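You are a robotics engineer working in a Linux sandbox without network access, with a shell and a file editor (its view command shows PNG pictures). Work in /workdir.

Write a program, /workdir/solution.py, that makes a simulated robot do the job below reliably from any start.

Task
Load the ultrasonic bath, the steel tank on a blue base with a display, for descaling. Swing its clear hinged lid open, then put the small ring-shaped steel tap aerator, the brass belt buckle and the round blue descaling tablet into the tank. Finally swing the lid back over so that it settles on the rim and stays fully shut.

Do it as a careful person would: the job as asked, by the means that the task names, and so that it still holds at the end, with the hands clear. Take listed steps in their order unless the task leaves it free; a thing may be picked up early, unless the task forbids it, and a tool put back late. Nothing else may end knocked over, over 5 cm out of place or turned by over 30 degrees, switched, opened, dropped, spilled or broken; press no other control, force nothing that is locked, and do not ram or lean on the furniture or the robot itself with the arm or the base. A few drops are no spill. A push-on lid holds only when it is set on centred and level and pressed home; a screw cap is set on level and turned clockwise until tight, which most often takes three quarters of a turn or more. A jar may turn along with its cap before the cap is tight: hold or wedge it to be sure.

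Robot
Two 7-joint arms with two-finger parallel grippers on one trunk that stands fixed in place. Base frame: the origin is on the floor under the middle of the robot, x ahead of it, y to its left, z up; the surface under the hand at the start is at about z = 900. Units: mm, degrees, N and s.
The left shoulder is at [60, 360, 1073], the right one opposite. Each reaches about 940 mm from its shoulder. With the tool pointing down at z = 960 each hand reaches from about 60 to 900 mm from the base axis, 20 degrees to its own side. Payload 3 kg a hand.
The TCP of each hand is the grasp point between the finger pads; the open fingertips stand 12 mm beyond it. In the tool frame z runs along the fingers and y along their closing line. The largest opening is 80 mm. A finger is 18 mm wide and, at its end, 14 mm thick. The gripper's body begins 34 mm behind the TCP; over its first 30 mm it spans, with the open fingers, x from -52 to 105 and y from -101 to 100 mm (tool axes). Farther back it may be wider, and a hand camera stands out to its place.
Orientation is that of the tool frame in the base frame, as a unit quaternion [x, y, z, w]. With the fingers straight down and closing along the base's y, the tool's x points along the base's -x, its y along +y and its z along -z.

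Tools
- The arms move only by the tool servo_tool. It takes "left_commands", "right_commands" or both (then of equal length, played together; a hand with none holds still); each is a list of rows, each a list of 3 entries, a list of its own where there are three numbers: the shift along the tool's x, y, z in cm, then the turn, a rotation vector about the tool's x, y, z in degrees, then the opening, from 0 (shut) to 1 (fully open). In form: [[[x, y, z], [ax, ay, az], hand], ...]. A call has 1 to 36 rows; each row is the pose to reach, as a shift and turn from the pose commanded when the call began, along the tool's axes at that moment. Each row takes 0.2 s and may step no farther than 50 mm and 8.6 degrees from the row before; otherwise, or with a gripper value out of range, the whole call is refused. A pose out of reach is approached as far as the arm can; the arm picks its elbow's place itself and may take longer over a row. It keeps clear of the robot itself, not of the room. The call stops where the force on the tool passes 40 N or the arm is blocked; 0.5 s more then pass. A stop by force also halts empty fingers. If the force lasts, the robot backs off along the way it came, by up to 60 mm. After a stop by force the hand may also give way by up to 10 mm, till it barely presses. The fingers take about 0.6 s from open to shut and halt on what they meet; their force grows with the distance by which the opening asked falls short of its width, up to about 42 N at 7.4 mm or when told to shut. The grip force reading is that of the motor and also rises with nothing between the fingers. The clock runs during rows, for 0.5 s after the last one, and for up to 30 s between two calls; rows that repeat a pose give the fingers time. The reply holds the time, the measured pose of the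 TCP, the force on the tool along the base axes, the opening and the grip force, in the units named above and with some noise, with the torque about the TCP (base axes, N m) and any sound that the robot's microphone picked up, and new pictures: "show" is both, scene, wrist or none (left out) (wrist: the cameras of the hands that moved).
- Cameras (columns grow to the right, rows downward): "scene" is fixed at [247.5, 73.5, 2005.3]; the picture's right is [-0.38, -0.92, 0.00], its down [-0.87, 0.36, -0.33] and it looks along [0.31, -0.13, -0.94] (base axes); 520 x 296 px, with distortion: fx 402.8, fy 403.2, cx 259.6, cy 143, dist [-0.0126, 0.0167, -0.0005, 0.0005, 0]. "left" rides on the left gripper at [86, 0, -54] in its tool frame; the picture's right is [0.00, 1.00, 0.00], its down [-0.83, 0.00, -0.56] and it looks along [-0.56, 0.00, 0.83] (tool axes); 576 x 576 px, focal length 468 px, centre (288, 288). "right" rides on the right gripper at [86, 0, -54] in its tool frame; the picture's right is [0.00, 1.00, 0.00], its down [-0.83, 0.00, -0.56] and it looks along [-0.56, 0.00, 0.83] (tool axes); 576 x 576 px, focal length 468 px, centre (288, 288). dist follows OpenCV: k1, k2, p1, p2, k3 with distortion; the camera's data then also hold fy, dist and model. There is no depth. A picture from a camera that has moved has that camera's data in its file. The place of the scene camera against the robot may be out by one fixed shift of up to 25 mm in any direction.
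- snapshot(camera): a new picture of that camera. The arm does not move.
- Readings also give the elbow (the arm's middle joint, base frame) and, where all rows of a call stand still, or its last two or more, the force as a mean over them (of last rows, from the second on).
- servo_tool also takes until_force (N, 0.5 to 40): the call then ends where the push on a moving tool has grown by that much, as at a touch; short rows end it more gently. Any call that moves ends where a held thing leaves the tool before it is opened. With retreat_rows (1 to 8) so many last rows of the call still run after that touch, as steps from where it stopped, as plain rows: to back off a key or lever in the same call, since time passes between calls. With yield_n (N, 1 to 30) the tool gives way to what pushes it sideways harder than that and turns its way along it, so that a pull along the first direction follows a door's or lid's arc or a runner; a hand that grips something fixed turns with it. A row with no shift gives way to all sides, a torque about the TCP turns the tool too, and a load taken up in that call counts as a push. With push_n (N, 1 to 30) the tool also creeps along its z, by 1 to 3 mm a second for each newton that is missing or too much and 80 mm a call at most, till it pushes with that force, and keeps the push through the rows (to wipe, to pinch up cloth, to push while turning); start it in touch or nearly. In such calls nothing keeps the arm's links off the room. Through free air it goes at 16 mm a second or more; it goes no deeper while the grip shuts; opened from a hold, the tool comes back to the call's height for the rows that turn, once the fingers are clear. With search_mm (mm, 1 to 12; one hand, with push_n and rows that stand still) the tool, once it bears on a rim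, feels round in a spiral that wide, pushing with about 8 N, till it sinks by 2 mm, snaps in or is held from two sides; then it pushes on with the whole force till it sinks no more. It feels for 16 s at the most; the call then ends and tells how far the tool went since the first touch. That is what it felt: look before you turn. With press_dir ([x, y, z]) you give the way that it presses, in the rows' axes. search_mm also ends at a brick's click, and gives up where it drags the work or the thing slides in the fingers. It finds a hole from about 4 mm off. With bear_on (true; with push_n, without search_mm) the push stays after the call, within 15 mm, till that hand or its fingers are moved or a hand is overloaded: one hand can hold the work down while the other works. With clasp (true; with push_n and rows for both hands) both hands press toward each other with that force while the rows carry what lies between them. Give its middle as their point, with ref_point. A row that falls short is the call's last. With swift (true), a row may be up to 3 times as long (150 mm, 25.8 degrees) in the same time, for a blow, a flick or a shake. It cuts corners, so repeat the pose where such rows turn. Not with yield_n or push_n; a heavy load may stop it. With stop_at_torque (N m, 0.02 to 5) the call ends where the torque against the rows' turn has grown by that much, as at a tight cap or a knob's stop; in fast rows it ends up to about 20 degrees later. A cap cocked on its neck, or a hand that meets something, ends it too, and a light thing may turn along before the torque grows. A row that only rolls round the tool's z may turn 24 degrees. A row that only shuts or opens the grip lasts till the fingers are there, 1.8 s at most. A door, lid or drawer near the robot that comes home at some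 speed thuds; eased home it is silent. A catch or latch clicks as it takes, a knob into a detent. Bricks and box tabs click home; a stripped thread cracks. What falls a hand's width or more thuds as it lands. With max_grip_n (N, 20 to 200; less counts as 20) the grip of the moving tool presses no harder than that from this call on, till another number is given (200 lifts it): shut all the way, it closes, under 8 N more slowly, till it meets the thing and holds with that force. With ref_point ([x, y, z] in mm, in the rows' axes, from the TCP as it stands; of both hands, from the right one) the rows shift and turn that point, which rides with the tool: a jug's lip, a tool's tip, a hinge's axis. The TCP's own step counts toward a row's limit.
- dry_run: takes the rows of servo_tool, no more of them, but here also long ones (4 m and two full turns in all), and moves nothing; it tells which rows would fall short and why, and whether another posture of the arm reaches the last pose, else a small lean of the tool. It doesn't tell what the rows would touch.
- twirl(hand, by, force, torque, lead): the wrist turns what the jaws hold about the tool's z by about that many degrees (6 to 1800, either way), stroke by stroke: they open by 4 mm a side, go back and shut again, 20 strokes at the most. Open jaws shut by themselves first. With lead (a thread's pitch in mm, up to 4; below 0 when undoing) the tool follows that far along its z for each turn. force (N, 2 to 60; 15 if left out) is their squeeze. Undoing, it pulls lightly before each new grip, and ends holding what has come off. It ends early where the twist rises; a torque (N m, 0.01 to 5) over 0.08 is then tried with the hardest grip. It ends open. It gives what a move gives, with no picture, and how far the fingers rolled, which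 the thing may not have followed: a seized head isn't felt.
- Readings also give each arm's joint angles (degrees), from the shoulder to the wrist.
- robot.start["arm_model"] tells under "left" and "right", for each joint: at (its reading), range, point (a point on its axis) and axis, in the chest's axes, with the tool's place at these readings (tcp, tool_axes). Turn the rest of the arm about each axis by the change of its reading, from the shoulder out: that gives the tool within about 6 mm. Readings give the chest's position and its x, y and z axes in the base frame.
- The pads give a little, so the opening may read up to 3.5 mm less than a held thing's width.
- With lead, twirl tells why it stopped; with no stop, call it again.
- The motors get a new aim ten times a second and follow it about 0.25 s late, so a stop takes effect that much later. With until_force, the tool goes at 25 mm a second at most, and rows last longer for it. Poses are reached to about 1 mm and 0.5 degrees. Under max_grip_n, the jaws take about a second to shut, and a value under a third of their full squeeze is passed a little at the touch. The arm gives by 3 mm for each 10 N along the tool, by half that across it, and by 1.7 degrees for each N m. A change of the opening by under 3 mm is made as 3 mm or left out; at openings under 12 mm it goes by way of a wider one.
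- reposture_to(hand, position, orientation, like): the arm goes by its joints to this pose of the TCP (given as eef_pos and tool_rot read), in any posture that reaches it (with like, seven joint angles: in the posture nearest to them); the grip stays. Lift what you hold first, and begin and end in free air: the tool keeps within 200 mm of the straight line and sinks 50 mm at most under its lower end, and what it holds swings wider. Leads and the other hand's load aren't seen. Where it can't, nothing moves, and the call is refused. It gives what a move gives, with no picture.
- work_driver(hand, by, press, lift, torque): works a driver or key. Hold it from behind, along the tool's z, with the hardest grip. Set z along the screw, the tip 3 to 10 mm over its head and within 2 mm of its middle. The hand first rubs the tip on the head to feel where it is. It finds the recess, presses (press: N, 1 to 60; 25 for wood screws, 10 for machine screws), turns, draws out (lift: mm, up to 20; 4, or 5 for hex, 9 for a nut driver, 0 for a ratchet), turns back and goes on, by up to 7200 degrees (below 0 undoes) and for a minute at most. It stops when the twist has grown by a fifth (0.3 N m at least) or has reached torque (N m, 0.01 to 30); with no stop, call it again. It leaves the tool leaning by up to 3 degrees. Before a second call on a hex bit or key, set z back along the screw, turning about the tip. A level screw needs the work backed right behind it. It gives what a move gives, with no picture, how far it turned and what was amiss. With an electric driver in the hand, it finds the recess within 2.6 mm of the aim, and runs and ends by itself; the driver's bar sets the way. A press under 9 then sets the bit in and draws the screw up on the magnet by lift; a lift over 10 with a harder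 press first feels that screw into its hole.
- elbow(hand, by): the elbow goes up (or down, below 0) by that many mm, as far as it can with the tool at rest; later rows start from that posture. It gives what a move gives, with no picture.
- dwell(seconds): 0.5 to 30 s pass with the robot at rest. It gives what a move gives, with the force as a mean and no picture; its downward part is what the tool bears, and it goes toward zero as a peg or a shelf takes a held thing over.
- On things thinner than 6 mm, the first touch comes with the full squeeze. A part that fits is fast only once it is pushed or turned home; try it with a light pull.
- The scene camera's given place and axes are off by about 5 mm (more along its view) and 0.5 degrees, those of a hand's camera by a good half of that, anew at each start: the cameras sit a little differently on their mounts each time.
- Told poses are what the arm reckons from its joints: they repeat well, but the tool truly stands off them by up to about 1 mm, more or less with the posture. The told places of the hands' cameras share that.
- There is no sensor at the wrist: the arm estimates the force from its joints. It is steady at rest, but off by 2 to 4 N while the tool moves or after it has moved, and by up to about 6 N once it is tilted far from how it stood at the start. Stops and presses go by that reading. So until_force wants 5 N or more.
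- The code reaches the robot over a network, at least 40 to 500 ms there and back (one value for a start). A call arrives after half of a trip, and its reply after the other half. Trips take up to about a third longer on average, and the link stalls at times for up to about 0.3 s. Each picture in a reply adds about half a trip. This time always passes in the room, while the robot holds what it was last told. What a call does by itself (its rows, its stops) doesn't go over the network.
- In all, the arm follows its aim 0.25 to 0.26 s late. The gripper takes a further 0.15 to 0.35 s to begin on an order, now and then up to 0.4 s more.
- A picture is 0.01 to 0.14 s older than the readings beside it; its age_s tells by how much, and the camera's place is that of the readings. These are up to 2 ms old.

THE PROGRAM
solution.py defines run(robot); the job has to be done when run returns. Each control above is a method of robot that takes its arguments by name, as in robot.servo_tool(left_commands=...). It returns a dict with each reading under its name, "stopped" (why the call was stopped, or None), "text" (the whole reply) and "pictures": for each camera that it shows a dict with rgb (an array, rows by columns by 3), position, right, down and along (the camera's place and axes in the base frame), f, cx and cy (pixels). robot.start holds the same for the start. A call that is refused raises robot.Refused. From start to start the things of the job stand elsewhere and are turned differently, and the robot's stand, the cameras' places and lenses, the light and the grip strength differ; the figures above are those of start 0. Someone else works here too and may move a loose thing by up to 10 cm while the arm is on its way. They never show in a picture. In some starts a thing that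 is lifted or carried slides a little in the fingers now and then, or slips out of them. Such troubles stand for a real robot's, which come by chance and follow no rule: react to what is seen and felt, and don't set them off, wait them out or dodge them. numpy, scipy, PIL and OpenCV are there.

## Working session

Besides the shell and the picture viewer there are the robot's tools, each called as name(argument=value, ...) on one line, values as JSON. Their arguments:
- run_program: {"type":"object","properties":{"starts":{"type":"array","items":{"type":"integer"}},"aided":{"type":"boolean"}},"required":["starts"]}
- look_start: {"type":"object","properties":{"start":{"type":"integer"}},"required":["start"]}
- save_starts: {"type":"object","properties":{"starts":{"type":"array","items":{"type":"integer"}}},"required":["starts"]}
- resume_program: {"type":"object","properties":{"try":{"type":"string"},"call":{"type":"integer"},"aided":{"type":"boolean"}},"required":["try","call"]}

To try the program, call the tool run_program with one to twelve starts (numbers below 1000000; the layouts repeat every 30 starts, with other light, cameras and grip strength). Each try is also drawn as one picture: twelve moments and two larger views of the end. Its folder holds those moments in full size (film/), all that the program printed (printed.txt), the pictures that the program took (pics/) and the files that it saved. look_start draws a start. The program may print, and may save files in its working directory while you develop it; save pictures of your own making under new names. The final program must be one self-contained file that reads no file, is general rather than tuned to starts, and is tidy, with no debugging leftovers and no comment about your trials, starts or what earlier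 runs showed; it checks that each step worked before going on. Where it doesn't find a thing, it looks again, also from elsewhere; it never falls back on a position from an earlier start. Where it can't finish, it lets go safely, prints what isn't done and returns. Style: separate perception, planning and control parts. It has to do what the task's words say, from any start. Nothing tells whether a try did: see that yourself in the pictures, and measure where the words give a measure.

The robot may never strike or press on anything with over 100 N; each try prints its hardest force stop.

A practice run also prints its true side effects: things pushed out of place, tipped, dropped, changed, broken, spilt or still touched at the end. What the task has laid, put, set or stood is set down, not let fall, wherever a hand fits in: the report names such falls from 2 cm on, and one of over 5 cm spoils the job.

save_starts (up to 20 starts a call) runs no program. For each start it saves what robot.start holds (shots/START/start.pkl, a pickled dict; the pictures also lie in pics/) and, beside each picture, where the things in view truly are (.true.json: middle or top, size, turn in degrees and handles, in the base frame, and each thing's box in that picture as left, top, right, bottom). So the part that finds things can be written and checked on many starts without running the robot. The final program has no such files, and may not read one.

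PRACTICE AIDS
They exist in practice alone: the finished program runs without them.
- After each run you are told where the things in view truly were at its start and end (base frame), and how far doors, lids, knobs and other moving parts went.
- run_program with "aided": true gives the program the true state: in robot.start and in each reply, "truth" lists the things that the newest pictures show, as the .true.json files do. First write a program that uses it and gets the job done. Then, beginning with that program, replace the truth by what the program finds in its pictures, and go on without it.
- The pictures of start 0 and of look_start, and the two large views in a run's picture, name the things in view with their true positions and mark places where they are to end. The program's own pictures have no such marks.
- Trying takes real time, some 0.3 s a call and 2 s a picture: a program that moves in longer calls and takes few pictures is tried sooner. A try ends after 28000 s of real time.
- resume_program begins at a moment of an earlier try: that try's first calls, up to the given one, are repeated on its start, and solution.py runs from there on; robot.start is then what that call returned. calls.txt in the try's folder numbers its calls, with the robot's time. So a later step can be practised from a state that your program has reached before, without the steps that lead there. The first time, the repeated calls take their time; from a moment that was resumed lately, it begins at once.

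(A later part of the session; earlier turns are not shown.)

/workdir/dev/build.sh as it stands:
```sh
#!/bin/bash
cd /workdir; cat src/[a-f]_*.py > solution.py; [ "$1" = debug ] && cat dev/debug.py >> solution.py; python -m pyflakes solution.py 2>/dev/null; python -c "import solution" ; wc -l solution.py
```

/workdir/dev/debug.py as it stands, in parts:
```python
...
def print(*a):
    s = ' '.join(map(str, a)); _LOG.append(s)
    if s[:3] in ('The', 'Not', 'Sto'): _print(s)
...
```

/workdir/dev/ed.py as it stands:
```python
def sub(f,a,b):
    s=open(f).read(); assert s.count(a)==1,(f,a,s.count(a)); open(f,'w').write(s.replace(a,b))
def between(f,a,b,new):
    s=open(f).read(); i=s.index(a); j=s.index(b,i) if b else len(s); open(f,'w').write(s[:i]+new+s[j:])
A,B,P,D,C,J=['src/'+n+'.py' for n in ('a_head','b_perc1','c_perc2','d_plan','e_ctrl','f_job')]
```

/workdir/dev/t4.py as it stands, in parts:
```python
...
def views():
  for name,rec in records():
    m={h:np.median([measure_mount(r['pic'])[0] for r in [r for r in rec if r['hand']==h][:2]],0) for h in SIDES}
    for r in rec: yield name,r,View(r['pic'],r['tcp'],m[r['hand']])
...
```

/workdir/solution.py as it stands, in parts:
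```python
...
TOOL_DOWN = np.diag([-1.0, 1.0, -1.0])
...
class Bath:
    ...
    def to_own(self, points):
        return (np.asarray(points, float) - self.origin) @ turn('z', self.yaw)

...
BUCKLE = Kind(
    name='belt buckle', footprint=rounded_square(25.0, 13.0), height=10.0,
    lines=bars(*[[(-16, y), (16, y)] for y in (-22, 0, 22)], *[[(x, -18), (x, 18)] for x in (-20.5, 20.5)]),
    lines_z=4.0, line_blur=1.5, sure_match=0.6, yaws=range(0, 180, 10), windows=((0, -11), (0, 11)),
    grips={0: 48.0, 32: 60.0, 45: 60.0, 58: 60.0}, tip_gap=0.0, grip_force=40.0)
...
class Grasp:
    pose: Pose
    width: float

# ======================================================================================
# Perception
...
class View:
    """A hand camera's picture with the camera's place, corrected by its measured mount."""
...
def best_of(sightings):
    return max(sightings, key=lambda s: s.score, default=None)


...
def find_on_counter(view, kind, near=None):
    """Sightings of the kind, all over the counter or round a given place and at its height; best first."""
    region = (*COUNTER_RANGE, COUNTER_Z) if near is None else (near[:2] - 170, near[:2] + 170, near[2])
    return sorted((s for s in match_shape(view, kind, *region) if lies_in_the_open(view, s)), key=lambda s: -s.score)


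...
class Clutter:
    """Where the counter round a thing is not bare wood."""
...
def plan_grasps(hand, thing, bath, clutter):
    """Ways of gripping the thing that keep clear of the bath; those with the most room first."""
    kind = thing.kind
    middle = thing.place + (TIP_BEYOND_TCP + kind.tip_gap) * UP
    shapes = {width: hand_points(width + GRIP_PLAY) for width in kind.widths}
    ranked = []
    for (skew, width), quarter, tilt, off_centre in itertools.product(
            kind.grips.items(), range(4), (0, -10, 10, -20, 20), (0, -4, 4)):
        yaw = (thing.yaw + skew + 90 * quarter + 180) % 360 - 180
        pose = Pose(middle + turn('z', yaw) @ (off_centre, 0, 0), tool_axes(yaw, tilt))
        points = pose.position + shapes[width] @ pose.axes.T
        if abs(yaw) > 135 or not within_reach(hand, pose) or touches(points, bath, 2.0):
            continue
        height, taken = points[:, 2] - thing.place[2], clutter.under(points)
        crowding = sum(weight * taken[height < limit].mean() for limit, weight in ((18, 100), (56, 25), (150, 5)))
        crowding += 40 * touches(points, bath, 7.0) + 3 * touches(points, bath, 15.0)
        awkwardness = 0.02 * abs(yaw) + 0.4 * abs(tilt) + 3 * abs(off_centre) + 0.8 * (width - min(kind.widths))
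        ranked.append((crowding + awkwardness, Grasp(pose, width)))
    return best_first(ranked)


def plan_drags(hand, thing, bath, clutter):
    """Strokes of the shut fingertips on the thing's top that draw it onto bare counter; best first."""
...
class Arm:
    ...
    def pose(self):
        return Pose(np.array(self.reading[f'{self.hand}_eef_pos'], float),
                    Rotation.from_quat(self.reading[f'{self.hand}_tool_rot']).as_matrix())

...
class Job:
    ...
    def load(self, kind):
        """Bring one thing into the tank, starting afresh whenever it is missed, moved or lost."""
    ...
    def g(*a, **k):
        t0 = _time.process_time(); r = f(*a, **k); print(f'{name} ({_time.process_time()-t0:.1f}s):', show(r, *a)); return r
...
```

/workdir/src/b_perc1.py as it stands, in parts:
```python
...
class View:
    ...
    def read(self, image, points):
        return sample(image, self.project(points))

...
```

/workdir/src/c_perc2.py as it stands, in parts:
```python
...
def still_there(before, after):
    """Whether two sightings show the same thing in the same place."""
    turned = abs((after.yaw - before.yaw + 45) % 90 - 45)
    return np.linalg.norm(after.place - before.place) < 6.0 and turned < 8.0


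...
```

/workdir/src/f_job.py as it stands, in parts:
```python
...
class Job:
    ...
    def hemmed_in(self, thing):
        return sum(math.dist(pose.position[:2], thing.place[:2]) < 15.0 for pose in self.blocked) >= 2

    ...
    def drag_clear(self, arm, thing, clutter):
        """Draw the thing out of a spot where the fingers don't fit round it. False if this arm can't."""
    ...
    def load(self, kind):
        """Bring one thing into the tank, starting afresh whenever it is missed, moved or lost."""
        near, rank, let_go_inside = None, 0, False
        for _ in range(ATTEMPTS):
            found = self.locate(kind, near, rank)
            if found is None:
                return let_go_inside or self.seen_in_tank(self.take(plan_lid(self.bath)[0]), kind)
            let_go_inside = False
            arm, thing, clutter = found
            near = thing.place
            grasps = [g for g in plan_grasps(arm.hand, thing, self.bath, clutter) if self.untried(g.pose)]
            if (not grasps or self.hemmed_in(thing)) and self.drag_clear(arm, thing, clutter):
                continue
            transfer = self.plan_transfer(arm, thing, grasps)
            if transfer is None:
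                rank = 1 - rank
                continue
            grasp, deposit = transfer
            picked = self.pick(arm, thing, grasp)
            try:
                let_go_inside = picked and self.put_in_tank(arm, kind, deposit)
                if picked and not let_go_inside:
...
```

```bash
cd /workdir && for s in 34 41 49; do echo == $s; grep -n "DROP\|newcomer\|see_again\|triang\|left the tool\|grip<pick\|plan_drags\|find_in_tank" runs/024_start$s/log.txt | sed -E 's/ q\[[^]]*\] el[0-9]+//; s/ F\[[^]]*\]//; s/ \([0-9.]+s\)//' | cut -c1-135; done
```

```text
== 34
48:see_again: ('[522.5 263.  900. ] yaw0 0.86', ([522.0, 263.0, 908.0], 66.0, 0))
51:  t85 l set_fingers<grip<pick<load n3 [522.1 262.7 915. ] [75. -0. -0.] w23.0 
53:DROP tap aerator [ 523.1  262.8 1051.5]
66:find_newcomer: (None, ([523.0, 262.0, 908.0], 67.0, 0))
103:see_again: ('[524. 262. 900.] yaw0 0.90', ([523.0, 262.0, 908.0], 67.0, 0))
106:see_again: ('[524. 262. 900.] yaw0 0.93', ([523.0, 262.0, 908.0], 67.0, 0))
107:triangulate: ('[524. 262. 900.] yaw0 0.90', ([523.0, 262.0, 908.0], 67.0, 0))
115:see_again: ('[523. 262. 900.] yaw0 0.88', ([523.0, 262.0, 908.0], 67.0, 0))
118:  t181 l set_fingers<grip<pick<load n3 [523.2 262.1 914.4] [75.  0.  0.] w23.0 
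134:find_in_tank: [('tap', '[676.1 134.3 954. ] yaw0 0.70', ([676.0, 136.0, 962.0], -1.0, 0))]
148:see_again: ('[596.5 265.  900. ] yaw151 0.76', ([599.0, 266.0, 904.0], -31.0, 0))
151:  t246 l set_fingers<grip<pick<load n3 [596.8 265.3 912.6] [-88.   0.  -0.] w59.7 
152:  t248 l put_in_tank<load n14 [ 597.1  264.4 1016. ] [-88.  -0.  -0.] w9.1 ['stopped in row 4 (left hand): the held thing left the 
153:DROP belt buckle [ 597.1  264.4 1016. ]
166:find_newcomer: ('[591.4 239.2 900. ] yaw-18 0.79', ([591.0, 244.0, 904.0], 70.0, 0))
169:see_again: ('[592.4 244.2 900. ] yaw69 0.76', ([591.0, 244.0, 904.0], 70.0, 0))
172:see_again: ('[593.4 243.2 900. ] yaw71 0.78', ([591.0, 244.0, 904.0], 70.0, 0))
173:triangulate: ('[593.8 244.2 900. ] yaw69 0.76', ([591.0, 244.0, 904.0], 70.0, 0))
181:see_again: ('[591.8 243.2 900. ] yaw72 0.76', ([591.0, 244.0, 904.0], 70.0, 0))
184:  t296 l set_fingers<grip<pick<load n3 [592.1 243.  914.2] [ 69. -10.   0.] w47.7 
189:  t305 l carry<put_in_tank<load n18 [ 623.    36.5 1078.3] [ -1.  -0. -21.] w12.3 ['heard: click', 'stopped in row 4 (left hand): t
198:find_in_tank: [('tap', '[676.4 133.2 954. ] yaw0 0.71', ([676.0, 136.0, 962.0], -1.0, 0))]
203:find_in_tank: [('tap', '[677.4 137.7 954. ] yaw0 0.64', ([676.0, 136.0, 962.0], -1.0, 0))]
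212:find_newcomer: ('[548.3  54.5 900. ] yaw-69 0.99', ([550.0, 55.0, 904.0], 22.0, 176))
215:see_again: ('[550.8  53.  900. ] yaw21 0.68', ([550.0, 55.0, 904.0], 22.0, 176))
218:see_again: ('[550.8  54.5 900. ] yaw22 0.76', ([550.0, 55.0, 904.0], 22.0, 176))
219:triangulate: ('[548.8  53.  900. ] yaw21 0.68', ([550.0, 55.0, 904.0], 22.0, 176))
227:see_again: ('[548.8  56.  900. ] yaw22 0.79', ([550.0, 55.0, 904.0], 22.0, 176))
239:find_newcomer: ('[548.8  54.  900. ] yaw-71 1.00', ([550.0, 55.0, 904.0], 22.0, 176))
242:see_again: ('[549.8  54.5 900. ] yaw21 0.75', ([550.0, 55.0, 904.0], 22.0, 176))
245:see_again: ('[550.8  53.5 900. ] yaw22 0.80', ([550.0, 55.0, 904.0], 22.0, 176))
246:triangulate: ('[551.2  54.5 900. ] yaw21 0.75', ([550.0, 55.0, 904.0], 22.0, 176))
248:plan_drags: (45, (array([-27.5,  47.6,   0. ]), array([ 0., -0.,  0.])))
265:find_newcomer: ('[521.4  99.6 900. ] yaw-67 0.99', ([523.0, 100.0, 904.0], 22.0, 176))
268:see_again: ('[524.4  99.1 900. ] yaw25 0.70', ([523.0, 100.0, 904.0], 22.0, 176))
271:see_again: ('[523.9  98.6 900. ] yaw22 0.85', ([523.0, 100.0, 904.0], 22.0, 176))
272:triangulate: ('[525.1  99.1 900. ] yaw25 0.70', ([523.0, 100.0, 904.0], 22.0, 176))
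280:see_again: ('[523.1  99.6 900. ] yaw22 0.89', ([523.0, 100.0, 904.0], 22.0, 176))
283:  t452 l set_fingers<grip<pick<load n3 [523.6  99.1 914.7] [25. 20.  0.] w47.9 
284:  t456 l carry<put_in_tank<load n14 [ 536.1   80.1 1134.6] [-0. -0. -0.] w34.2 ['heard: thud', 'stopped in row 14 (left hand): the 
297:find_newcomer: ('[457.   -4.5 900. ] yaw-90 0.98', ([456.0, -8.0, 913.0], -8.0, 150))
300:see_again: ('[462.   -8.5 900. ] yaw172 0.72', ([456.0, -8.0, 913.0], -8.0, 150))
303:see_again: ('[459.   -8.5 900. ] yaw172 0.36', ([456.0, -8.0, 913.0], -8.0, 150))
304:triangulate: ('[461.9  -8.5 900. ] yaw172 0.72', ([456.0, -8.0, 913.0], -8.0, 150))
312:see_again: ('[460.9  -6.5 900. ] yaw172 0.40', ([456.0, -8.0, 913.0], -8.0, 150))
315:  t500 l set_fingers<grip<pick<load n3 [461.1  -6.3 914. ] [-8. -0.  0.] w48.1 
330:find_in_tank: [('tap', '[676.8 134.2 954. ] yaw0 0.72', ([676.0, 137.0, 962.0], -1.0, 0)), ('bel', '[685.3  34.2 954. ] yaw4 0.83',
345:see_again: ('[ 364. -162.  900.] yaw0 0.92', ([363.0, -162.0, 908.0], 7.0, 0))
348:  t559 r set_fingers<grip<pick<load n3 [ 364.2 -162.1  915.5] [-0. -0. -0.] w36.7 
350:DROP descaling tablet [ 535.9   80.6 1134.2]
362:find_newcomer: ('[543.5  93.  900. ] yaw-90 0.95', ([544.0, 93.0, 908.0], 6.0, 0))
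365:see_again: ('[544.5  93.5 900. ] yaw0 0.93', ([544.0, 93.0, 908.0], 6.0, 0))
368:see_again: ('[545.   94.5 900. ] yaw0 0.92', ([544.0, 93.0, 908.0], 6.0, 0))
369:triangulate: ('[543.1  93.5 900. ] yaw0 0.93', ([544.0, 93.0, 908.0], 6.0, 0))
377:see_again: ('[544.1  92.5 900. ] yaw0 0.93', ([544.0, 93.0, 908.0], 6.0, 0))
380:  t608 l set_fingers<grip<pick<load n3 [544.5  92.7 916.3] [0. 0. 0.] w36.5 
395:find_in_tank: [('tap', '[675.2 134.3 954. ] yaw0 0.73', ([676.0, 137.0, 962.0], -1.0, 0)), ('bel', '[685.2  33.3 954. ] yaw6 0.82',
== 41
49:see_again: ('[574.5 268.  900. ] yaw0 0.88', ([575.0, 269.0, 908.0], 41.0, 0))
52:  t82 l set_fingers<grip<pick<load n3 [574.6 267.9 915.4] [-90.   0.  -0.] w23.2 
54:DROP tap aerator [ 553.8  166.1 1127.9]
67:find_newcomer: ('[550.  159.5 900. ] yaw-90 0.86', ([551.0, 161.0, 908.0], 93.0, 0))
71:see_again: ('[551. 161. 900.] yaw0 0.69', ([551.0, 161.0, 908.0], 93.0, 0))
74:see_again: ('[552.5 160.5 900. ] yaw0 0.93', ([551.0, 161.0, 908.0], 93.0, 0))
75:triangulate: ('[551.7 161.  900. ] yaw0 0.69', ([551.0, 161.0, 908.0], 93.0, 0))
83:see_again: ('[552.2 160.5 900. ] yaw0 0.81', ([551.0, 161.0, 908.0], 93.0, 0))
86:  t130 l set_fingers<grip<pick<load n3 [552.9 160.  915.5] [ 0.  0. -0.] w23.2 
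101:find_in_tank: [('tap', '[676.3 133.8 954. ] yaw0 0.77', ([676.0, 135.0, 962.0], 95.0, 0))]
116:see_again: ('[ 452.5 -109.5  900. ] yaw100 0.87', ([452.0, -110.0, 904.0], -79.0, 0))
119:  t193 r set_fingers<grip<pick<load n3 [ 452.1 -109.5  912.5] [11. -0. -0.] w44.4 
121:DROP belt buckle [ 476.4  -55.5 1124.7]
133:find_newcomer: ('[477.5 -58.2 900. ] yaw-81 0.94', ([477.0, -54.0, 912.0], -84.0, 19))
137:see_again: ('[482.5 -52.7 900. ] yaw89 0.81', ([477.0, -54.0, 912.0], -84.0, 19))
140:see_again: ('[481.5 -60.7 900. ] yaw88 0.62', ([477.0, -54.0, 912.0], -84.0, 19))
141:triangulate: ('[472.3 -53.1 916.6] yaw89 0.81', ([477.0, -54.0, 912.0], -84.0, 19))
149:see_again: ('[476.8 -58.1 916.6] yaw98 0.62', ([477.0, -54.0, 912.0], -84.0, 19))
161:find_newcomer: ('[482.  -46.5 900. ] yaw-90 0.91', ([477.0, -54.0, 912.0], -84.0, 19))
165:see_again: ('[482. -54. 900.] yaw88 0.75', ([477.0, -54.0, 912.0], -84.0, 19))
168:see_again: ('[479. -54. 900.] yaw88 0.32', ([477.0, -54.0, 912.0], -84.0, 19))
169:triangulate: ('[481.9 -54.  900. ] yaw88 0.75', ([477.0, -54.0, 912.0], -84.0, 19))
177:see_again: ('[475.9 -53.  900. ] yaw88 0.30', ([477.0, -54.0, 912.0], -84.0, 19))
188:find_newcomer: ('[481.2 -46.2 900. ] yaw-2 0.90', ([477.0, -54.0, 912.0], -84.0, 19))
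192:see_again: ('[482.7 -55.2 900. ] yaw88 0.75', ([477.0, -54.0, 912.0], -84.0, 19))
195:see_again: ('[479.7 -54.2 900. ] yaw88 0.32', ([477.0, -54.0, 912.0], -84.0, 19))
196:triangulate: ('[483.9 -55.2 900. ] yaw88 0.75', ([477.0, -54.0, 912.0], -84.0, 19))
204:see_again: ('[475.9 -52.2 900. ] yaw88 0.29', ([477.0, -54.0, 912.0], -84.0, 19))
215:find_newcomer: ('[476.7 -50.1 900. ] yaw-88 0.89', ([477.0, -54.0, 912.0], -84.0, 19))
219:see_again: ('[482.7 -54.1 900. ] yaw89 0.75', ([477.0, -54.0, 912.0], -84.0, 19))
222:see_again: ('[478.7 -54.1 900. ] yaw89 0.31', ([477.0, -54.0, 912.0], -84.0, 19))
223:triangulate: ('[482.5 -54.1 900. ] yaw89 0.75', ([477.0, -54.0, 912.0], -84.0, 19))
231:see_again: ('[476.5 -52.1 900. ] yaw89 0.30', ([477.0, -54.0, 912.0], -84.0, 19))
242:find_newcomer: ('[481.  -47.9 900. ] yaw-88 0.90', ([477.0, -54.0, 912.0], -84.0, 19))
246:see_again: ('[482.5 -54.9 900. ] yaw88 0.76', ([477.0, -54.0, 912.0], -84.0, 19))
249:see_again: ('[482.5 -61.4 900. ] yaw89 0.61', ([477.0, -54.0, 912.0], -84.0, 19))
250:triangulate: ('[474.  -54.6 913.7] yaw88 0.76', ([477.0, -54.0, 912.0], -84.0, 19))
258:see_again: ('[477.  -56.1 913.7] yaw98 0.61', ([477.0, -54.0, 912.0], -84.0, 19))
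269:find_newcomer: ('[481.3 -48.  900. ] yaw-88 0.93', ([477.0, -54.0, 912.0], -84.0, 19))
273:see_again: ('[482.8 -52.5 900. ] yaw89 0.80', ([477.0, -54.0, 912.0], -84.0, 19))
276:see_again: ('[478.8 -53.5 900. ] yaw89 0.29', ([477.0, -54.0, 912.0], -84.0, 19))
277:triangulate: ('[481.3 -52.5 900. ] yaw89 0.80', ([477.0, -54.0, 912.0], -84.0, 19))
285:see_again: ('[476.3 -52.5 900. ] yaw89 0.29', ([477.0, -54.0, 912.0], -84.0, 19))
288:  t447 l set_fingers<grip<pick<load n3 [476.3 -52.1 912.3] [57.  0. -0.] w61.2 
303:find_in_tank: [('tap', '[675.6 133.9 954. ] yaw0 0.76', ([676.0, 135.0, 962.0], 95.0, 0)), ('bel', '[686.6  40.4 954. ] yaw43 0.56'
318:see_again: ('[ 405.5 -247.   900. ] yaw0 0.93', ([405.0, -247.0, 908.0], 108.0, 0))
321:  t502 r set_fingers<grip<pick<load n3 [ 405.8 -247.   915.8] [-0.  0.  0.] w36.8 
323:DROP descaling tablet [ 405.9 -246.3 1098.9]
335:find_newcomer: (None, ([405.0, -246.0, 908.0], 108.0, 0))
373:see_again: ('[ 406.  -245.5  900. ] yaw0 0.92', ([405.0, -246.0, 908.0], 108.0, 0))
376:see_again: ('[ 406.5 -247.   900. ] yaw0 0.92', ([405.0, -246.0, 908.0], 108.0, 0))
377:triangulate: ('[ 404.  -245.5  900. ] yaw0 0.92', ([405.0, -246.0, 908.0], 108.0, 0))
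385:see_again: ('[ 405.  -245.5  900. ] yaw0 0.93', ([405.0, -246.0, 908.0], 108.0, 0))
388:  t584 r set_fingers<grip<pick<load n3 [ 404.9 -245.1  915.5] [-0.  0. -0.] w36.8 
389:  t585 r carry<put_in_tank<load n21 [ 405.5 -245.3 1025.7] [-0. -0. -0.] w4.0 ['stopped in row 5 (right hand): the held thing left 
401:find_newcomer: ('[ 429.2 -172.7  900. ] yaw-45 0.98', ([426.0, -173.0, 908.0], -111.0, 180))
405:see_again: ('[ 428.2 -172.7  900. ] yaw0 0.93', ([426.0, -173.0, 908.0], -111.0, 180))
408:see_again: ('[ 428.8 -173.2  900. ] yaw0 0.92', ([426.0, -173.0, 908.0], -111.0, 180))
409:triangulate: ('[ 427.6 -172.7  900. ] yaw0 0.93', ([426.0, -173.0, 908.0], -111.0, 180))
417:see_again: ('[ 426.6 -172.2  900. ] yaw0 0.93', ([426.0, -173.0, 908.0], -111.0, 180))
420:  t625 r set_fingers<grip<pick<load n3 [ 426.9 -172.7  915.4] [-0.  0.  0.] w36.8 
435:find_in_tank: [('tap', '[678.2 137.8 954. ] yaw0 0.62', ([676.0, 135.0, 962.0], 95.0, 0)), ('bel', '[687.7  43.8 954. ] yaw40 0.80'
== 49
48:see_again: ('[539.5 183.5 900. ] yaw0 0.85', ([539.0, 183.0, 908.0], 153.0, 0))
51:  t88 l set_fingers<grip<pick<load n3 [539.5 183.5 916.1] [-0. -0. -0.] w21.8 
53:DROP tap aerator [ 563.1  132.6 1126.7]
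66:find_newcomer: ('[563.5 121.  900. ] yaw-27 0.82', ([565.0, 119.0, 908.0], 157.0, 0))
69:see_again: ('[565.5 119.  900. ] yaw0 0.79', ([565.0, 119.0, 908.0], 157.0, 0))
72:see_again: ('[565.5 120.5 900. ] yaw0 0.94', ([565.0, 119.0, 908.0], 157.0, 0))
73:triangulate: ('[563.4 119.  900. ] yaw0 0.79', ([565.0, 119.0, 908.0], 157.0, 0))
81:see_again: ('[566.4 120.  900. ] yaw0 0.88', ([565.0, 119.0, 908.0], 157.0, 0))
84:  t138 l set_fingers<grip<pick<load n3 [566.4 119.6 915.3] [15. -0.  0.] w23.1 
99:find_in_tank: [('tap', '[724.2 136.2 954. ] yaw0 0.77', ([724.0, 138.0, 962.0], 143.0, 0))]
113:see_again: ('[678.  282.5 900. ] yaw5 0.75', ([677.0, 282.0, 904.0], -174.0, 0))
116:  t202 l set_fingers<grip<pick<load n3 [678.4 282.3 912.5] [-84.   0.   0.] w44.2 
118:DROP belt buckle [ 678.1  283.3 1098.7]
131:find_newcomer: (None, ([680.0, 283.0, 904.0], -175.0, 0))
168:see_again: ('[679.  283.5 900. ] yaw5 0.83', ([680.0, 283.0, 904.0], -175.0, 0))
171:see_again: ('[678.  285.5 900. ] yaw4 0.79', ([680.0, 283.0, 904.0], -175.0, 0))
172:triangulate: ('[676.2 283.5 900. ] yaw5 0.83', ([680.0, 283.0, 904.0], -175.0, 0))
180:see_again: ('[680.2 283.5 900. ] yaw6 0.75', ([680.0, 283.0, 904.0], -175.0, 0))
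183:  t321 l set_fingers<grip<pick<load n3 [680.5 283.4 912.4] [-85.  -0.  -0.] w44.2 
198:find_in_tank: [('tap', '[724.  136.3 954. ] yaw0 0.77', ([724.0, 138.0, 962.0], 143.0, 0)), ('bel', '[734.5  36.8 954. ] yaw90 0.81
213:see_again: ('[ 403.  -127.5  900. ] yaw0 0.92', ([403.0, -128.0, 908.0], -70.0, 0))
216:  t382 r set_fingers<grip<pick<load n3 [ 403.2 -127.6  915.4] [ 0. -0.  0.] w36.7 
218:DROP descaling tablet [ 402.  -127.4 1119.9]
230:find_newcomer: (None, ([393.0, -132.0, 908.0], -72.0, 0))
266:see_again: ('[ 392.5 -132.5  900. ] yaw0 0.94', ([393.0, -132.0, 908.0], -72.0, 0))
269:see_again: ('[ 393.  -133.5  900. ] yaw0 0.93', ([393.0, -132.0, 908.0], -72.0, 0))
270:triangulate: ('[ 391.2 -132.5  900. ] yaw0 0.94', ([393.0, -132.0, 908.0], -72.0, 0))
278:see_again: ('[ 392.7 -131.5  900. ] yaw0 0.92', ([393.0, -132.0, 908.0], -72.0, 0))
281:  t470 r set_fingers<grip<pick<load n3 [ 393.2 -131.9  915.4] [-0. -0. -0.] w36.6 
296:find_in_tank: [('tap', '[725.  139.7 954. ] yaw0 0.65', ([724.0, 138.0, 962.0], 143.0, 0)), ('bel', '[734.5  34.2 954. ] yaw90 0.87
```

```bash
cd /workdir && cat > dev/slips.py <<'E'
import glob,re,collections
R=collections.defaultdict(list)
for f in sorted(glob.glob('runs/0*/log.txt')):
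    L=open(f).read().split('\n')
    for i,l in enumerate(L):
        m=re.match(r'  t(\d+) \w set_fingers<grip<pick\S* n\d+ \[([^]]*)\] \[([^]]*)\] F\S+ \S+ \S+ w([\d.]+)',l)
        if not m: continue
        t,p,e,w=int(m[1]),[float(x) for x in m[2].split()],[float(x) for x in m[3].split()],float(m[4])
        if w<10: continue
        out=None
        for k in L[i+1:]:
            if 'left the tool' in k: out='SLIP+%ds'%(int(re.match(r'  t(\d+)',k)[1])-t); break
            if k.startswith('DROP'): out='drop'; break
            if 'set_fingers<put_' in k: out='ok'; break
            if 'grip<pick' in k: out='?'; break
        key=('aer' if w<30 else 'tab' if w<40 else 'b44' if w<46 else 'b48' if w<53 else 'b60', 'tilt' if abs(e[1])>5 else 'flat')
        if out not in('drop','?',None): R[key].append((out,f[5:-8],p[2]))
for k in sorted(R):
    print(k,len(R[k]),[r for r in R[k] if r[0]!='ok'], [r[1:] for r in R[k] if r[0]=='ok'] if k[0]=='b60' or (k[1]=='tilt' and k[0][0]=='b') else '')
E
python dev/slips.py
```

```text
('aer', 'flat') 62 [] 
('b44', 'flat') 36 [('SLIP+3s', '019_start71', 912.3)] 
('b44', 'tilt') 1 [('SLIP+15s', '009_start14', 914.2)] []
('b48', 'flat') 15 [('SLIP+2s', '021_start73', 912.3)] 
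('b48', 'tilt') 3 [('SLIP+9s', '024_start34', 914.2), ('SLIP+4s', '024_start34', 914.7)] [('014_start43', 913.6)]
('b60', 'flat') 9 [('SLIP+4s', '019_start64', 912.3), ('SLIP+12s', '021_start64', 912.6), ('SLIP+2s', '024_start34', 912.6)] [('012_start35', 912.5), ('017_start45', 912.6), ('018_start48', 928.3), ('019_start65', 912.4), ('020_start90', 912.6), ('024_start41', 912.3)]
('tab', 'flat') 62 [('SLIP+2s', '018_start48', 931.9), ('SLIP+2s', '019_start74', 915.3), ('SLIP+1s', '024_start41', 915.5)] 
```

```bash
cd /workdir && python - <<'E'
import sys; sys.path.insert(0,'dev')
from ed import *
sub(A,'''    pose: Pose
    width: float
''','''    pose: Pose
    width: float
    firm: bool              # a flat thing is held firmly only by its sides, with the fingers upright
''')
sub(D,'''        awkwardness = 0.02 * abs(yaw) + 0.4 * abs(tilt) + 3 * abs(off_centre) + 0.8 * (width - min(kind.widths))
        ranked.append((crowding + awkwardness, Grasp(pose, width)))
''','''        firm = kind.tip_gap > 0 or (skew == 0 and tilt == 0)
        awkwardness = 0.02 * abs(yaw) + 0.6 * abs(tilt) + 3 * abs(off_centre) + 25 * (not firm)
        ranked.append((crowding + awkwardness, Grasp(pose, width, firm)))
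''')
E
dev/build.sh
cat > dev/t30.py <<'E'
import sys,pickle,glob; sys.path.insert(0,'.')
import solution as S, numpy as np
from solution import *
np.set_printoptions(precision=0,suppress=True)
S.best_first=lambda r: sorted(r,key=lambda e:e[0])
def eul(R):
    y,t,r=Rotation.from_matrix(R@TOOL_DOWN).as_euler('ZYX',degrees=True); return int(round(y)),int(round(-t))
done=set()
for d in sorted(glob.glob('runs/02[1-9]_*'))+sorted(glob.glob('runs/01[479]_*')):
    lay=int(d.split('start')[1])%30
    if lay in done: continue
    V=pickle.load(open(d+'/views.pkl','rb'))
    for v in V:
        t=v['truth'].get('brass belt buckle')
        if not t or 'look_at' not in v['tag']: continue
        w=View(v['pic'],v['tcp'],v['mount']); c=np.array([*t['centre'][:2],900.])
        if np.linalg.norm(v['tcp'][1]-c[1])>10: continue
        s=best_of(find_on_counter(w,BUCKLE,c))
        if not s: continue
        p=v['truth']['ultrasonic bath lid']['pivot']; bath=Bath(p[0]-76,p[1],0.)
        cl=Clutter(w,s); G=plan_grasps(v['hand'],s,bath,cl)
        f=[(round(c,1),eul(g.pose.axes)) for c,g in G if g.firm][:2]; k=[(round(c,1),eul(g.pose.axes),g.width) for c,g in G if not g.firm][:1]
        Dg=plan_drags(v['hand'],s,bath,cl)
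        print(lay,v['hand'][0],bath.to_own(s.place)[:2],round(s.yaw),'firm',f,'weak',k,'drag',Dg and (round(Dg[0][0],1),(Dg[0][1][1].position-Dg[0][1][0].position)[:2]))
        done.add(lay); break
E
python dev/t30.py | sed 's/np.float[0-9]*//g' | sort -n
```

```text
1259 solution.py
0 l [-192.   22.] 109 firm [((3.1), (19, 0)), ((14.6), (19, 0))] weak [((29.5), (-13, 0), 60.0)] drag ((0.4), array([10., 54.]))
4 l [-100.  186.] 150 firm [((9.9), (60, 0)), ((11.1), (-120, 0))] weak [((31.5), (-62, 0), 60.0)] drag ((1.4), array([ 52., -19.]))
7 l [-189.   48.] 67 firm [((1.9), (-23, 0)), ((13.7), (-23, 0))] weak [((26.4), (9, 0), 60.0)] drag ((0.0), array([10., 54.]))
8 l [-200.  172.] 7 firm [((6.3), (-83, 0)), ((6.5), (97, 0))] weak [((30.5), (52, 0), 60.0)] drag ((0.0), array([ 52., -19.]))
9 l [-186.   75.] 64 firm [((1.5), (-26, 0)), ((13.8), (-26, 0))] weak [((25.3), (6, 0), 60.0)] drag ((0.0), array([10., 54.]))
10 r [-390. -114.] 90 firm [((2.3), (-90, 0)), ((2.3), (90, 0))] weak [((33.0), (90, 10), 48.0)] drag ((0.0), array([-42., -35.]))
11 r [-249. -187.] 101 firm [((0.2), (11, 0)), ((1.6), (-79, 0))] weak [((26.6), (43, 0), 60.0)] drag ((0.0), array([-42.,  35.]))
13 l [-148.  155.] 125 firm [((5.4), (-55, 0)), ((17.1), (-55, 0))] weak [((27.6), (93, 0), 60.0)] drag ((0.5), array([-42., -35.]))
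14 l [-172.   34.] 93 firm [((4.9), (3, 0)), ((16.8), (3, 0))] weak [((33.7), (3, 10), 48.0)] drag ((0.0), array([-10.,  54.]))
15 l [-64. 182.] 120 firm [((4.3), (-60, 0)), ((14.5), (-60, 0))] weak [((26.9), (-92, 0), 60.0)] drag ((0.7), array([-52., -19.]))
16 l [-44. 206.] 136 firm [((4.1), (-44, 0)), ((6.1), (46, 0))] weak [((32.0), (-44, 10), 48.0)] drag ((0.7), array([-28., -48.]))
17 l [-174.  149.] 81 firm [((2.2), (-9, 0)), ((14.0), (-9, 0))] weak [((27.2), (-41, 0), 60.0)] drag ((0.0), array([-10., -54.]))
18 l [-198.   59.] 123 firm [((5.6), (33, 0)), ((18.2), (33, 0))] weak [((25.9), (1, 0), 60.0)] drag ((0.0), array([10., 54.]))
19 l [-75. 202.] 6 firm [((8.6), (-84, 0)), ((15.9), (-84, 0))] weak [((29.1), (-39, 0), 60.0)] drag ((0.9), array([-28., -48.]))
```

```bash
cd /workdir && for r in 021_start64 019_start64 024_start34 019_start65; do grep -n "find_on_counter.*buckle" -A5 runs/$r/log.txt | grep "plan_grasps\|dry\|find_on" | sed -n 3,8p | cut -c1-200; echo; done
```

```text
69:find_on_counter (2.3s): ('belt buckle', ['[598.5 268.5 900. ] yaw150 0.69'], ([599.0, 266.0, 904.0], -31.0, 0))
72:find_on_counter (0.4s): ('belt buckle', ['[599.5 267.  900. ] yaw149 0.73'], ([599.0, 266.0, 904.0], -31.0, 0))
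73-plan_grasps (0.4s): (95, [(array([-89.,  -0.,   0.]), 60.0), (array([-76.,  -0.,   0.]), 60.0), (array([91., -0.,  0.]), 60.0)])
74-  dry True [599.5 267.  912. ] [-89.  -0.   0.]
76-  dry True [683.9  50.4 985.7] [  0.  -0. -15.]

63:find_on_counter (0.4s): ('belt buckle', ['[599. 267. 900.] yaw149 0.74'], ([599.0, 266.0, 904.0], -31.0, 0))
64-plan_grasps (0.1s): (29, [(array([-89.,  -0.,   0.]), 60.0), (array([91., -0.,  0.]), 60.0), (array([-76.,  -0.,   0.]), 60.0)])
65-  dry True [599. 267. 912.] [-89.  -0.   0.]
67-  dry True [684.3  51.1 985.7] [  0.  -0. -15.]
71:find_on_counter (0.3s): ('belt buckle', ['[598. 265. 900.] yaw150 0.80'], ([599.0, 266.0, 904.0], -31.0, 0))
82:find_on_counter (0.4s): ('belt buckle', ['[543.5  37.1 900. ] yaw152 0.51'], ([538.0, 43.0, 911.0], -29.0, 157))

137:find_on_counter (2.3s): ('belt buckle', ['[604. 268. 900.] yaw154 0.68'], ([599.0, 266.0, 904.0], -31.0, 0))
140:find_on_counter (0.4s): ('belt buckle', ['[599.  266.5 900. ] yaw150 0.69'], ([599.0, 266.0, 904.0], -31.0, 0))
141-plan_grasps (0.5s): (97, [(array([-88.,  -0.,   0.]), 60.0), (array([92., -0.,  0.]), 60.0), (array([-75.,  -0.,   0.]), 60.0)])
142-  dry True [599.  266.5 912. ] [-88.  -0.   0.]
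144-  dry True [685.3  48.4 985.7] [ -0.  -0. -15.]

71:find_on_counter (1.9s): ('belt buckle', ['[604.    9.5 900. ] yaw132 0.66', '[ 685.5 -446.5  900. ] yaw100 0.53'], ([604.0, 9.0, 904.0], -46.0, 0))
75:find_on_counter (0.4s): ('belt buckle', ['[602.    9.5 900. ] yaw133 0.61'], ([604.0, 9.0, 904.0], -46.0, 0))
76-plan_grasps (0.1s): (16, [(array([-15.,  -0.,   0.]), 60.0), (array([-2., -0.,  0.]), 60.0), (array([11., -0.,  0.]), 60.0)])
77-  dry True [602.    9.5 912. ] [-15.  -0.   0.]
79-  dry True [783.9   8.7 988.3] [-0.  6. 15.]
83:find_on_counter (0.3s): ('belt buckle', ['[604.    7.5 900. ] yaw138 0.60'], ([604.0, 9.0, 904.0], -46.0, 0))
```

```bash
cd /workdir && sed -i "s/if np.linalg.norm(v\['tcp'\]\[1\]-c\[1\])>10: continue/if abs(v['tcp'][1]-c[1])>10 or abs(v['tcp'][0]-min(c[0]-75,v['truth']['ultrasonic bath lid']['pivot'][0]-146))>10 and c[0]>345: continue/; s/runs\/01\[479\]_/runs\/01[2-9]_/" dev/t30.py && sed -i "s/    V=pickle.load(open(d+'\/views.pkl','rb'))/    try: V=pickle.load(open(d+'\/views.pkl','rb'))\n    except FileNotFoundError: continue/; s/if not t or 'look_at' not in v\['tag'\]/if not t or 'ultrasonic bath lid' not in v['truth'] or not ('look_at' in v['tag'] or 'locate' in v['tag'] or 'spot' in v['tag'])/" dev/t30.py && python dev/t30.py | sed 's/np.float[0-9]*//g' | sort -n
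```

```text
0 l [-192.   22.] 109 firm [((3.1), (19, 0)), ((14.6), (19, 0))] weak [((29.5), (-13, 0), 60.0)] drag ((0.4), array([10., 54.]))
1 l [-192.   80.] 16 firm [((0.6), (16, 0)), ((12.5), (16, 0))] weak [((25.8), (-16, 0), 60.0)] drag ((0.0), array([10., 54.]))
2 l [-192.   34.] 166 firm [((2.0), (-14, 0)), ((14.1), (-14, 0))] weak [((27.1), (18, 0), 60.0)] drag ((0.0), array([10., 54.]))
3 l [-328. -122.] 9 firm [((2.3), (-81, 0)), ((2.7), (99, 0))] weak [((29.4), (67, 0), 60.0)] drag ((0.0), array([-42., -35.]))
4 l [-101.  186.] 149 firm [((14.9), (59, 0)), ((16.1), (-121, 0))] weak [((26.8), (-89, 0), 60.0)] drag ((0.0), array([-42., -35.]))
5 l [-194.   24.] 135 firm [] weak [((27.6), (-13, 0), 60.0)] drag ((0.0), array([10., 54.]))
6 l [-167.   36.] 75 firm [((5.2), (-15, 0)), ((17.1), (-15, 0))] weak [((35.9), (17, 10), 60.0)] drag ((0.0), array([-10.,  54.]))
7 l [-189.   48.] 67 firm [((1.9), (-23, 0)), ((13.7), (-23, 0))] weak [((26.4), (9, 0), 60.0)] drag ((0.0), array([10., 54.]))
8 l [-200.  172.] 7 firm [((6.3), (-83, 0)), ((6.5), (97, 0))] weak [((30.5), (52, 0), 60.0)] drag ((0.0), array([ 52., -19.]))
9 l [-186.   75.] 64 firm [((1.5), (-26, 0)), ((13.8), (-26, 0))] weak [((25.3), (6, 0), 60.0)] drag ((0.0), array([10., 54.]))
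10 r [-390. -114.] 90 firm [((2.3), (-90, 0)), ((2.3), (90, 0))] weak [((33.0), (90, 10), 48.0)] drag ((0.0), array([-42., -35.]))
11 r [-249. -187.] 101 firm [((0.2), (11, 0)), ((1.6), (-79, 0))] weak [((26.6), (43, 0), 60.0)] drag ((0.0), array([-42.,  35.]))
12 r [-376. -126.] 26 firm [((3.1), (-64, 0)), ((4.1), (116, 0))] weak [((26.9), (84, 0), 60.0)] drag ((0.0), array([-52., -19.]))
13 l [-148.  155.] 125 firm [((5.4), (-55, 0)), ((17.1), (-55, 0))] weak [((27.6), (93, 0), 60.0)] drag ((0.5), array([-42., -35.]))
14 l [-172.   34.] 93 firm [((4.9), (3, 0)), ((16.8), (3, 0))] weak [((33.7), (3, 10), 48.0)] drag ((0.0), array([-10.,  54.]))
15 l [-64. 182.] 120 firm [((4.3), (-60, 0)), ((14.5), (-60, 0))] weak [((26.9), (-92, 0), 60.0)] drag ((0.7), array([-52., -19.]))
16 l [-44. 206.] 136 firm [((4.1), (-44, 0)), ((6.1), (46, 0))] weak [((32.0), (-44, 10), 48.0)] drag ((0.7), array([-28., -48.]))
17 l [-174.  149.] 81 firm [((2.2), (-9, 0)), ((14.0), (-9, 0))] weak [((27.2), (-41, 0), 60.0)] drag ((0.0), array([-10., -54.]))
18 l [-198.   59.] 123 firm [((5.6), (33, 0)), ((18.2), (33, 0))] weak [((25.9), (1, 0), 60.0)] drag ((0.0), array([10., 54.]))
19 l [-75. 202.] 6 firm [((8.6), (-84, 0)), ((15.9), (-84, 0))] weak [((29.1), (-39, 0), 60.0)] drag ((0.9), array([-28., -48.]))
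```

```bash
cd /workdir && python - <<'E'
import sys; sys.path.insert(0,'dev')
from ed import *
sub(J,"near, rank, let_go_inside = None, 0, False","near, rank, drags, let_go_inside = None, 0, 0, False")
sub(J,'''            if (not grasps or self.hemmed_in(thing)) and self.drag_clear(arm, thing, clutter):
                continue
''','''            cramped = not grasps or self.hemmed_in(thing) or (drags < 2 and not grasps[0].firm)
            if cramped and self.drag_clear(arm, thing, clutter):
                drags += 1
                continue
''')
sub(P,"< 6.0 and turned < 8.0","< 9.0 and turned < 12.0")
E
dev/build.sh debug
```

```text
1323 solution.py
```

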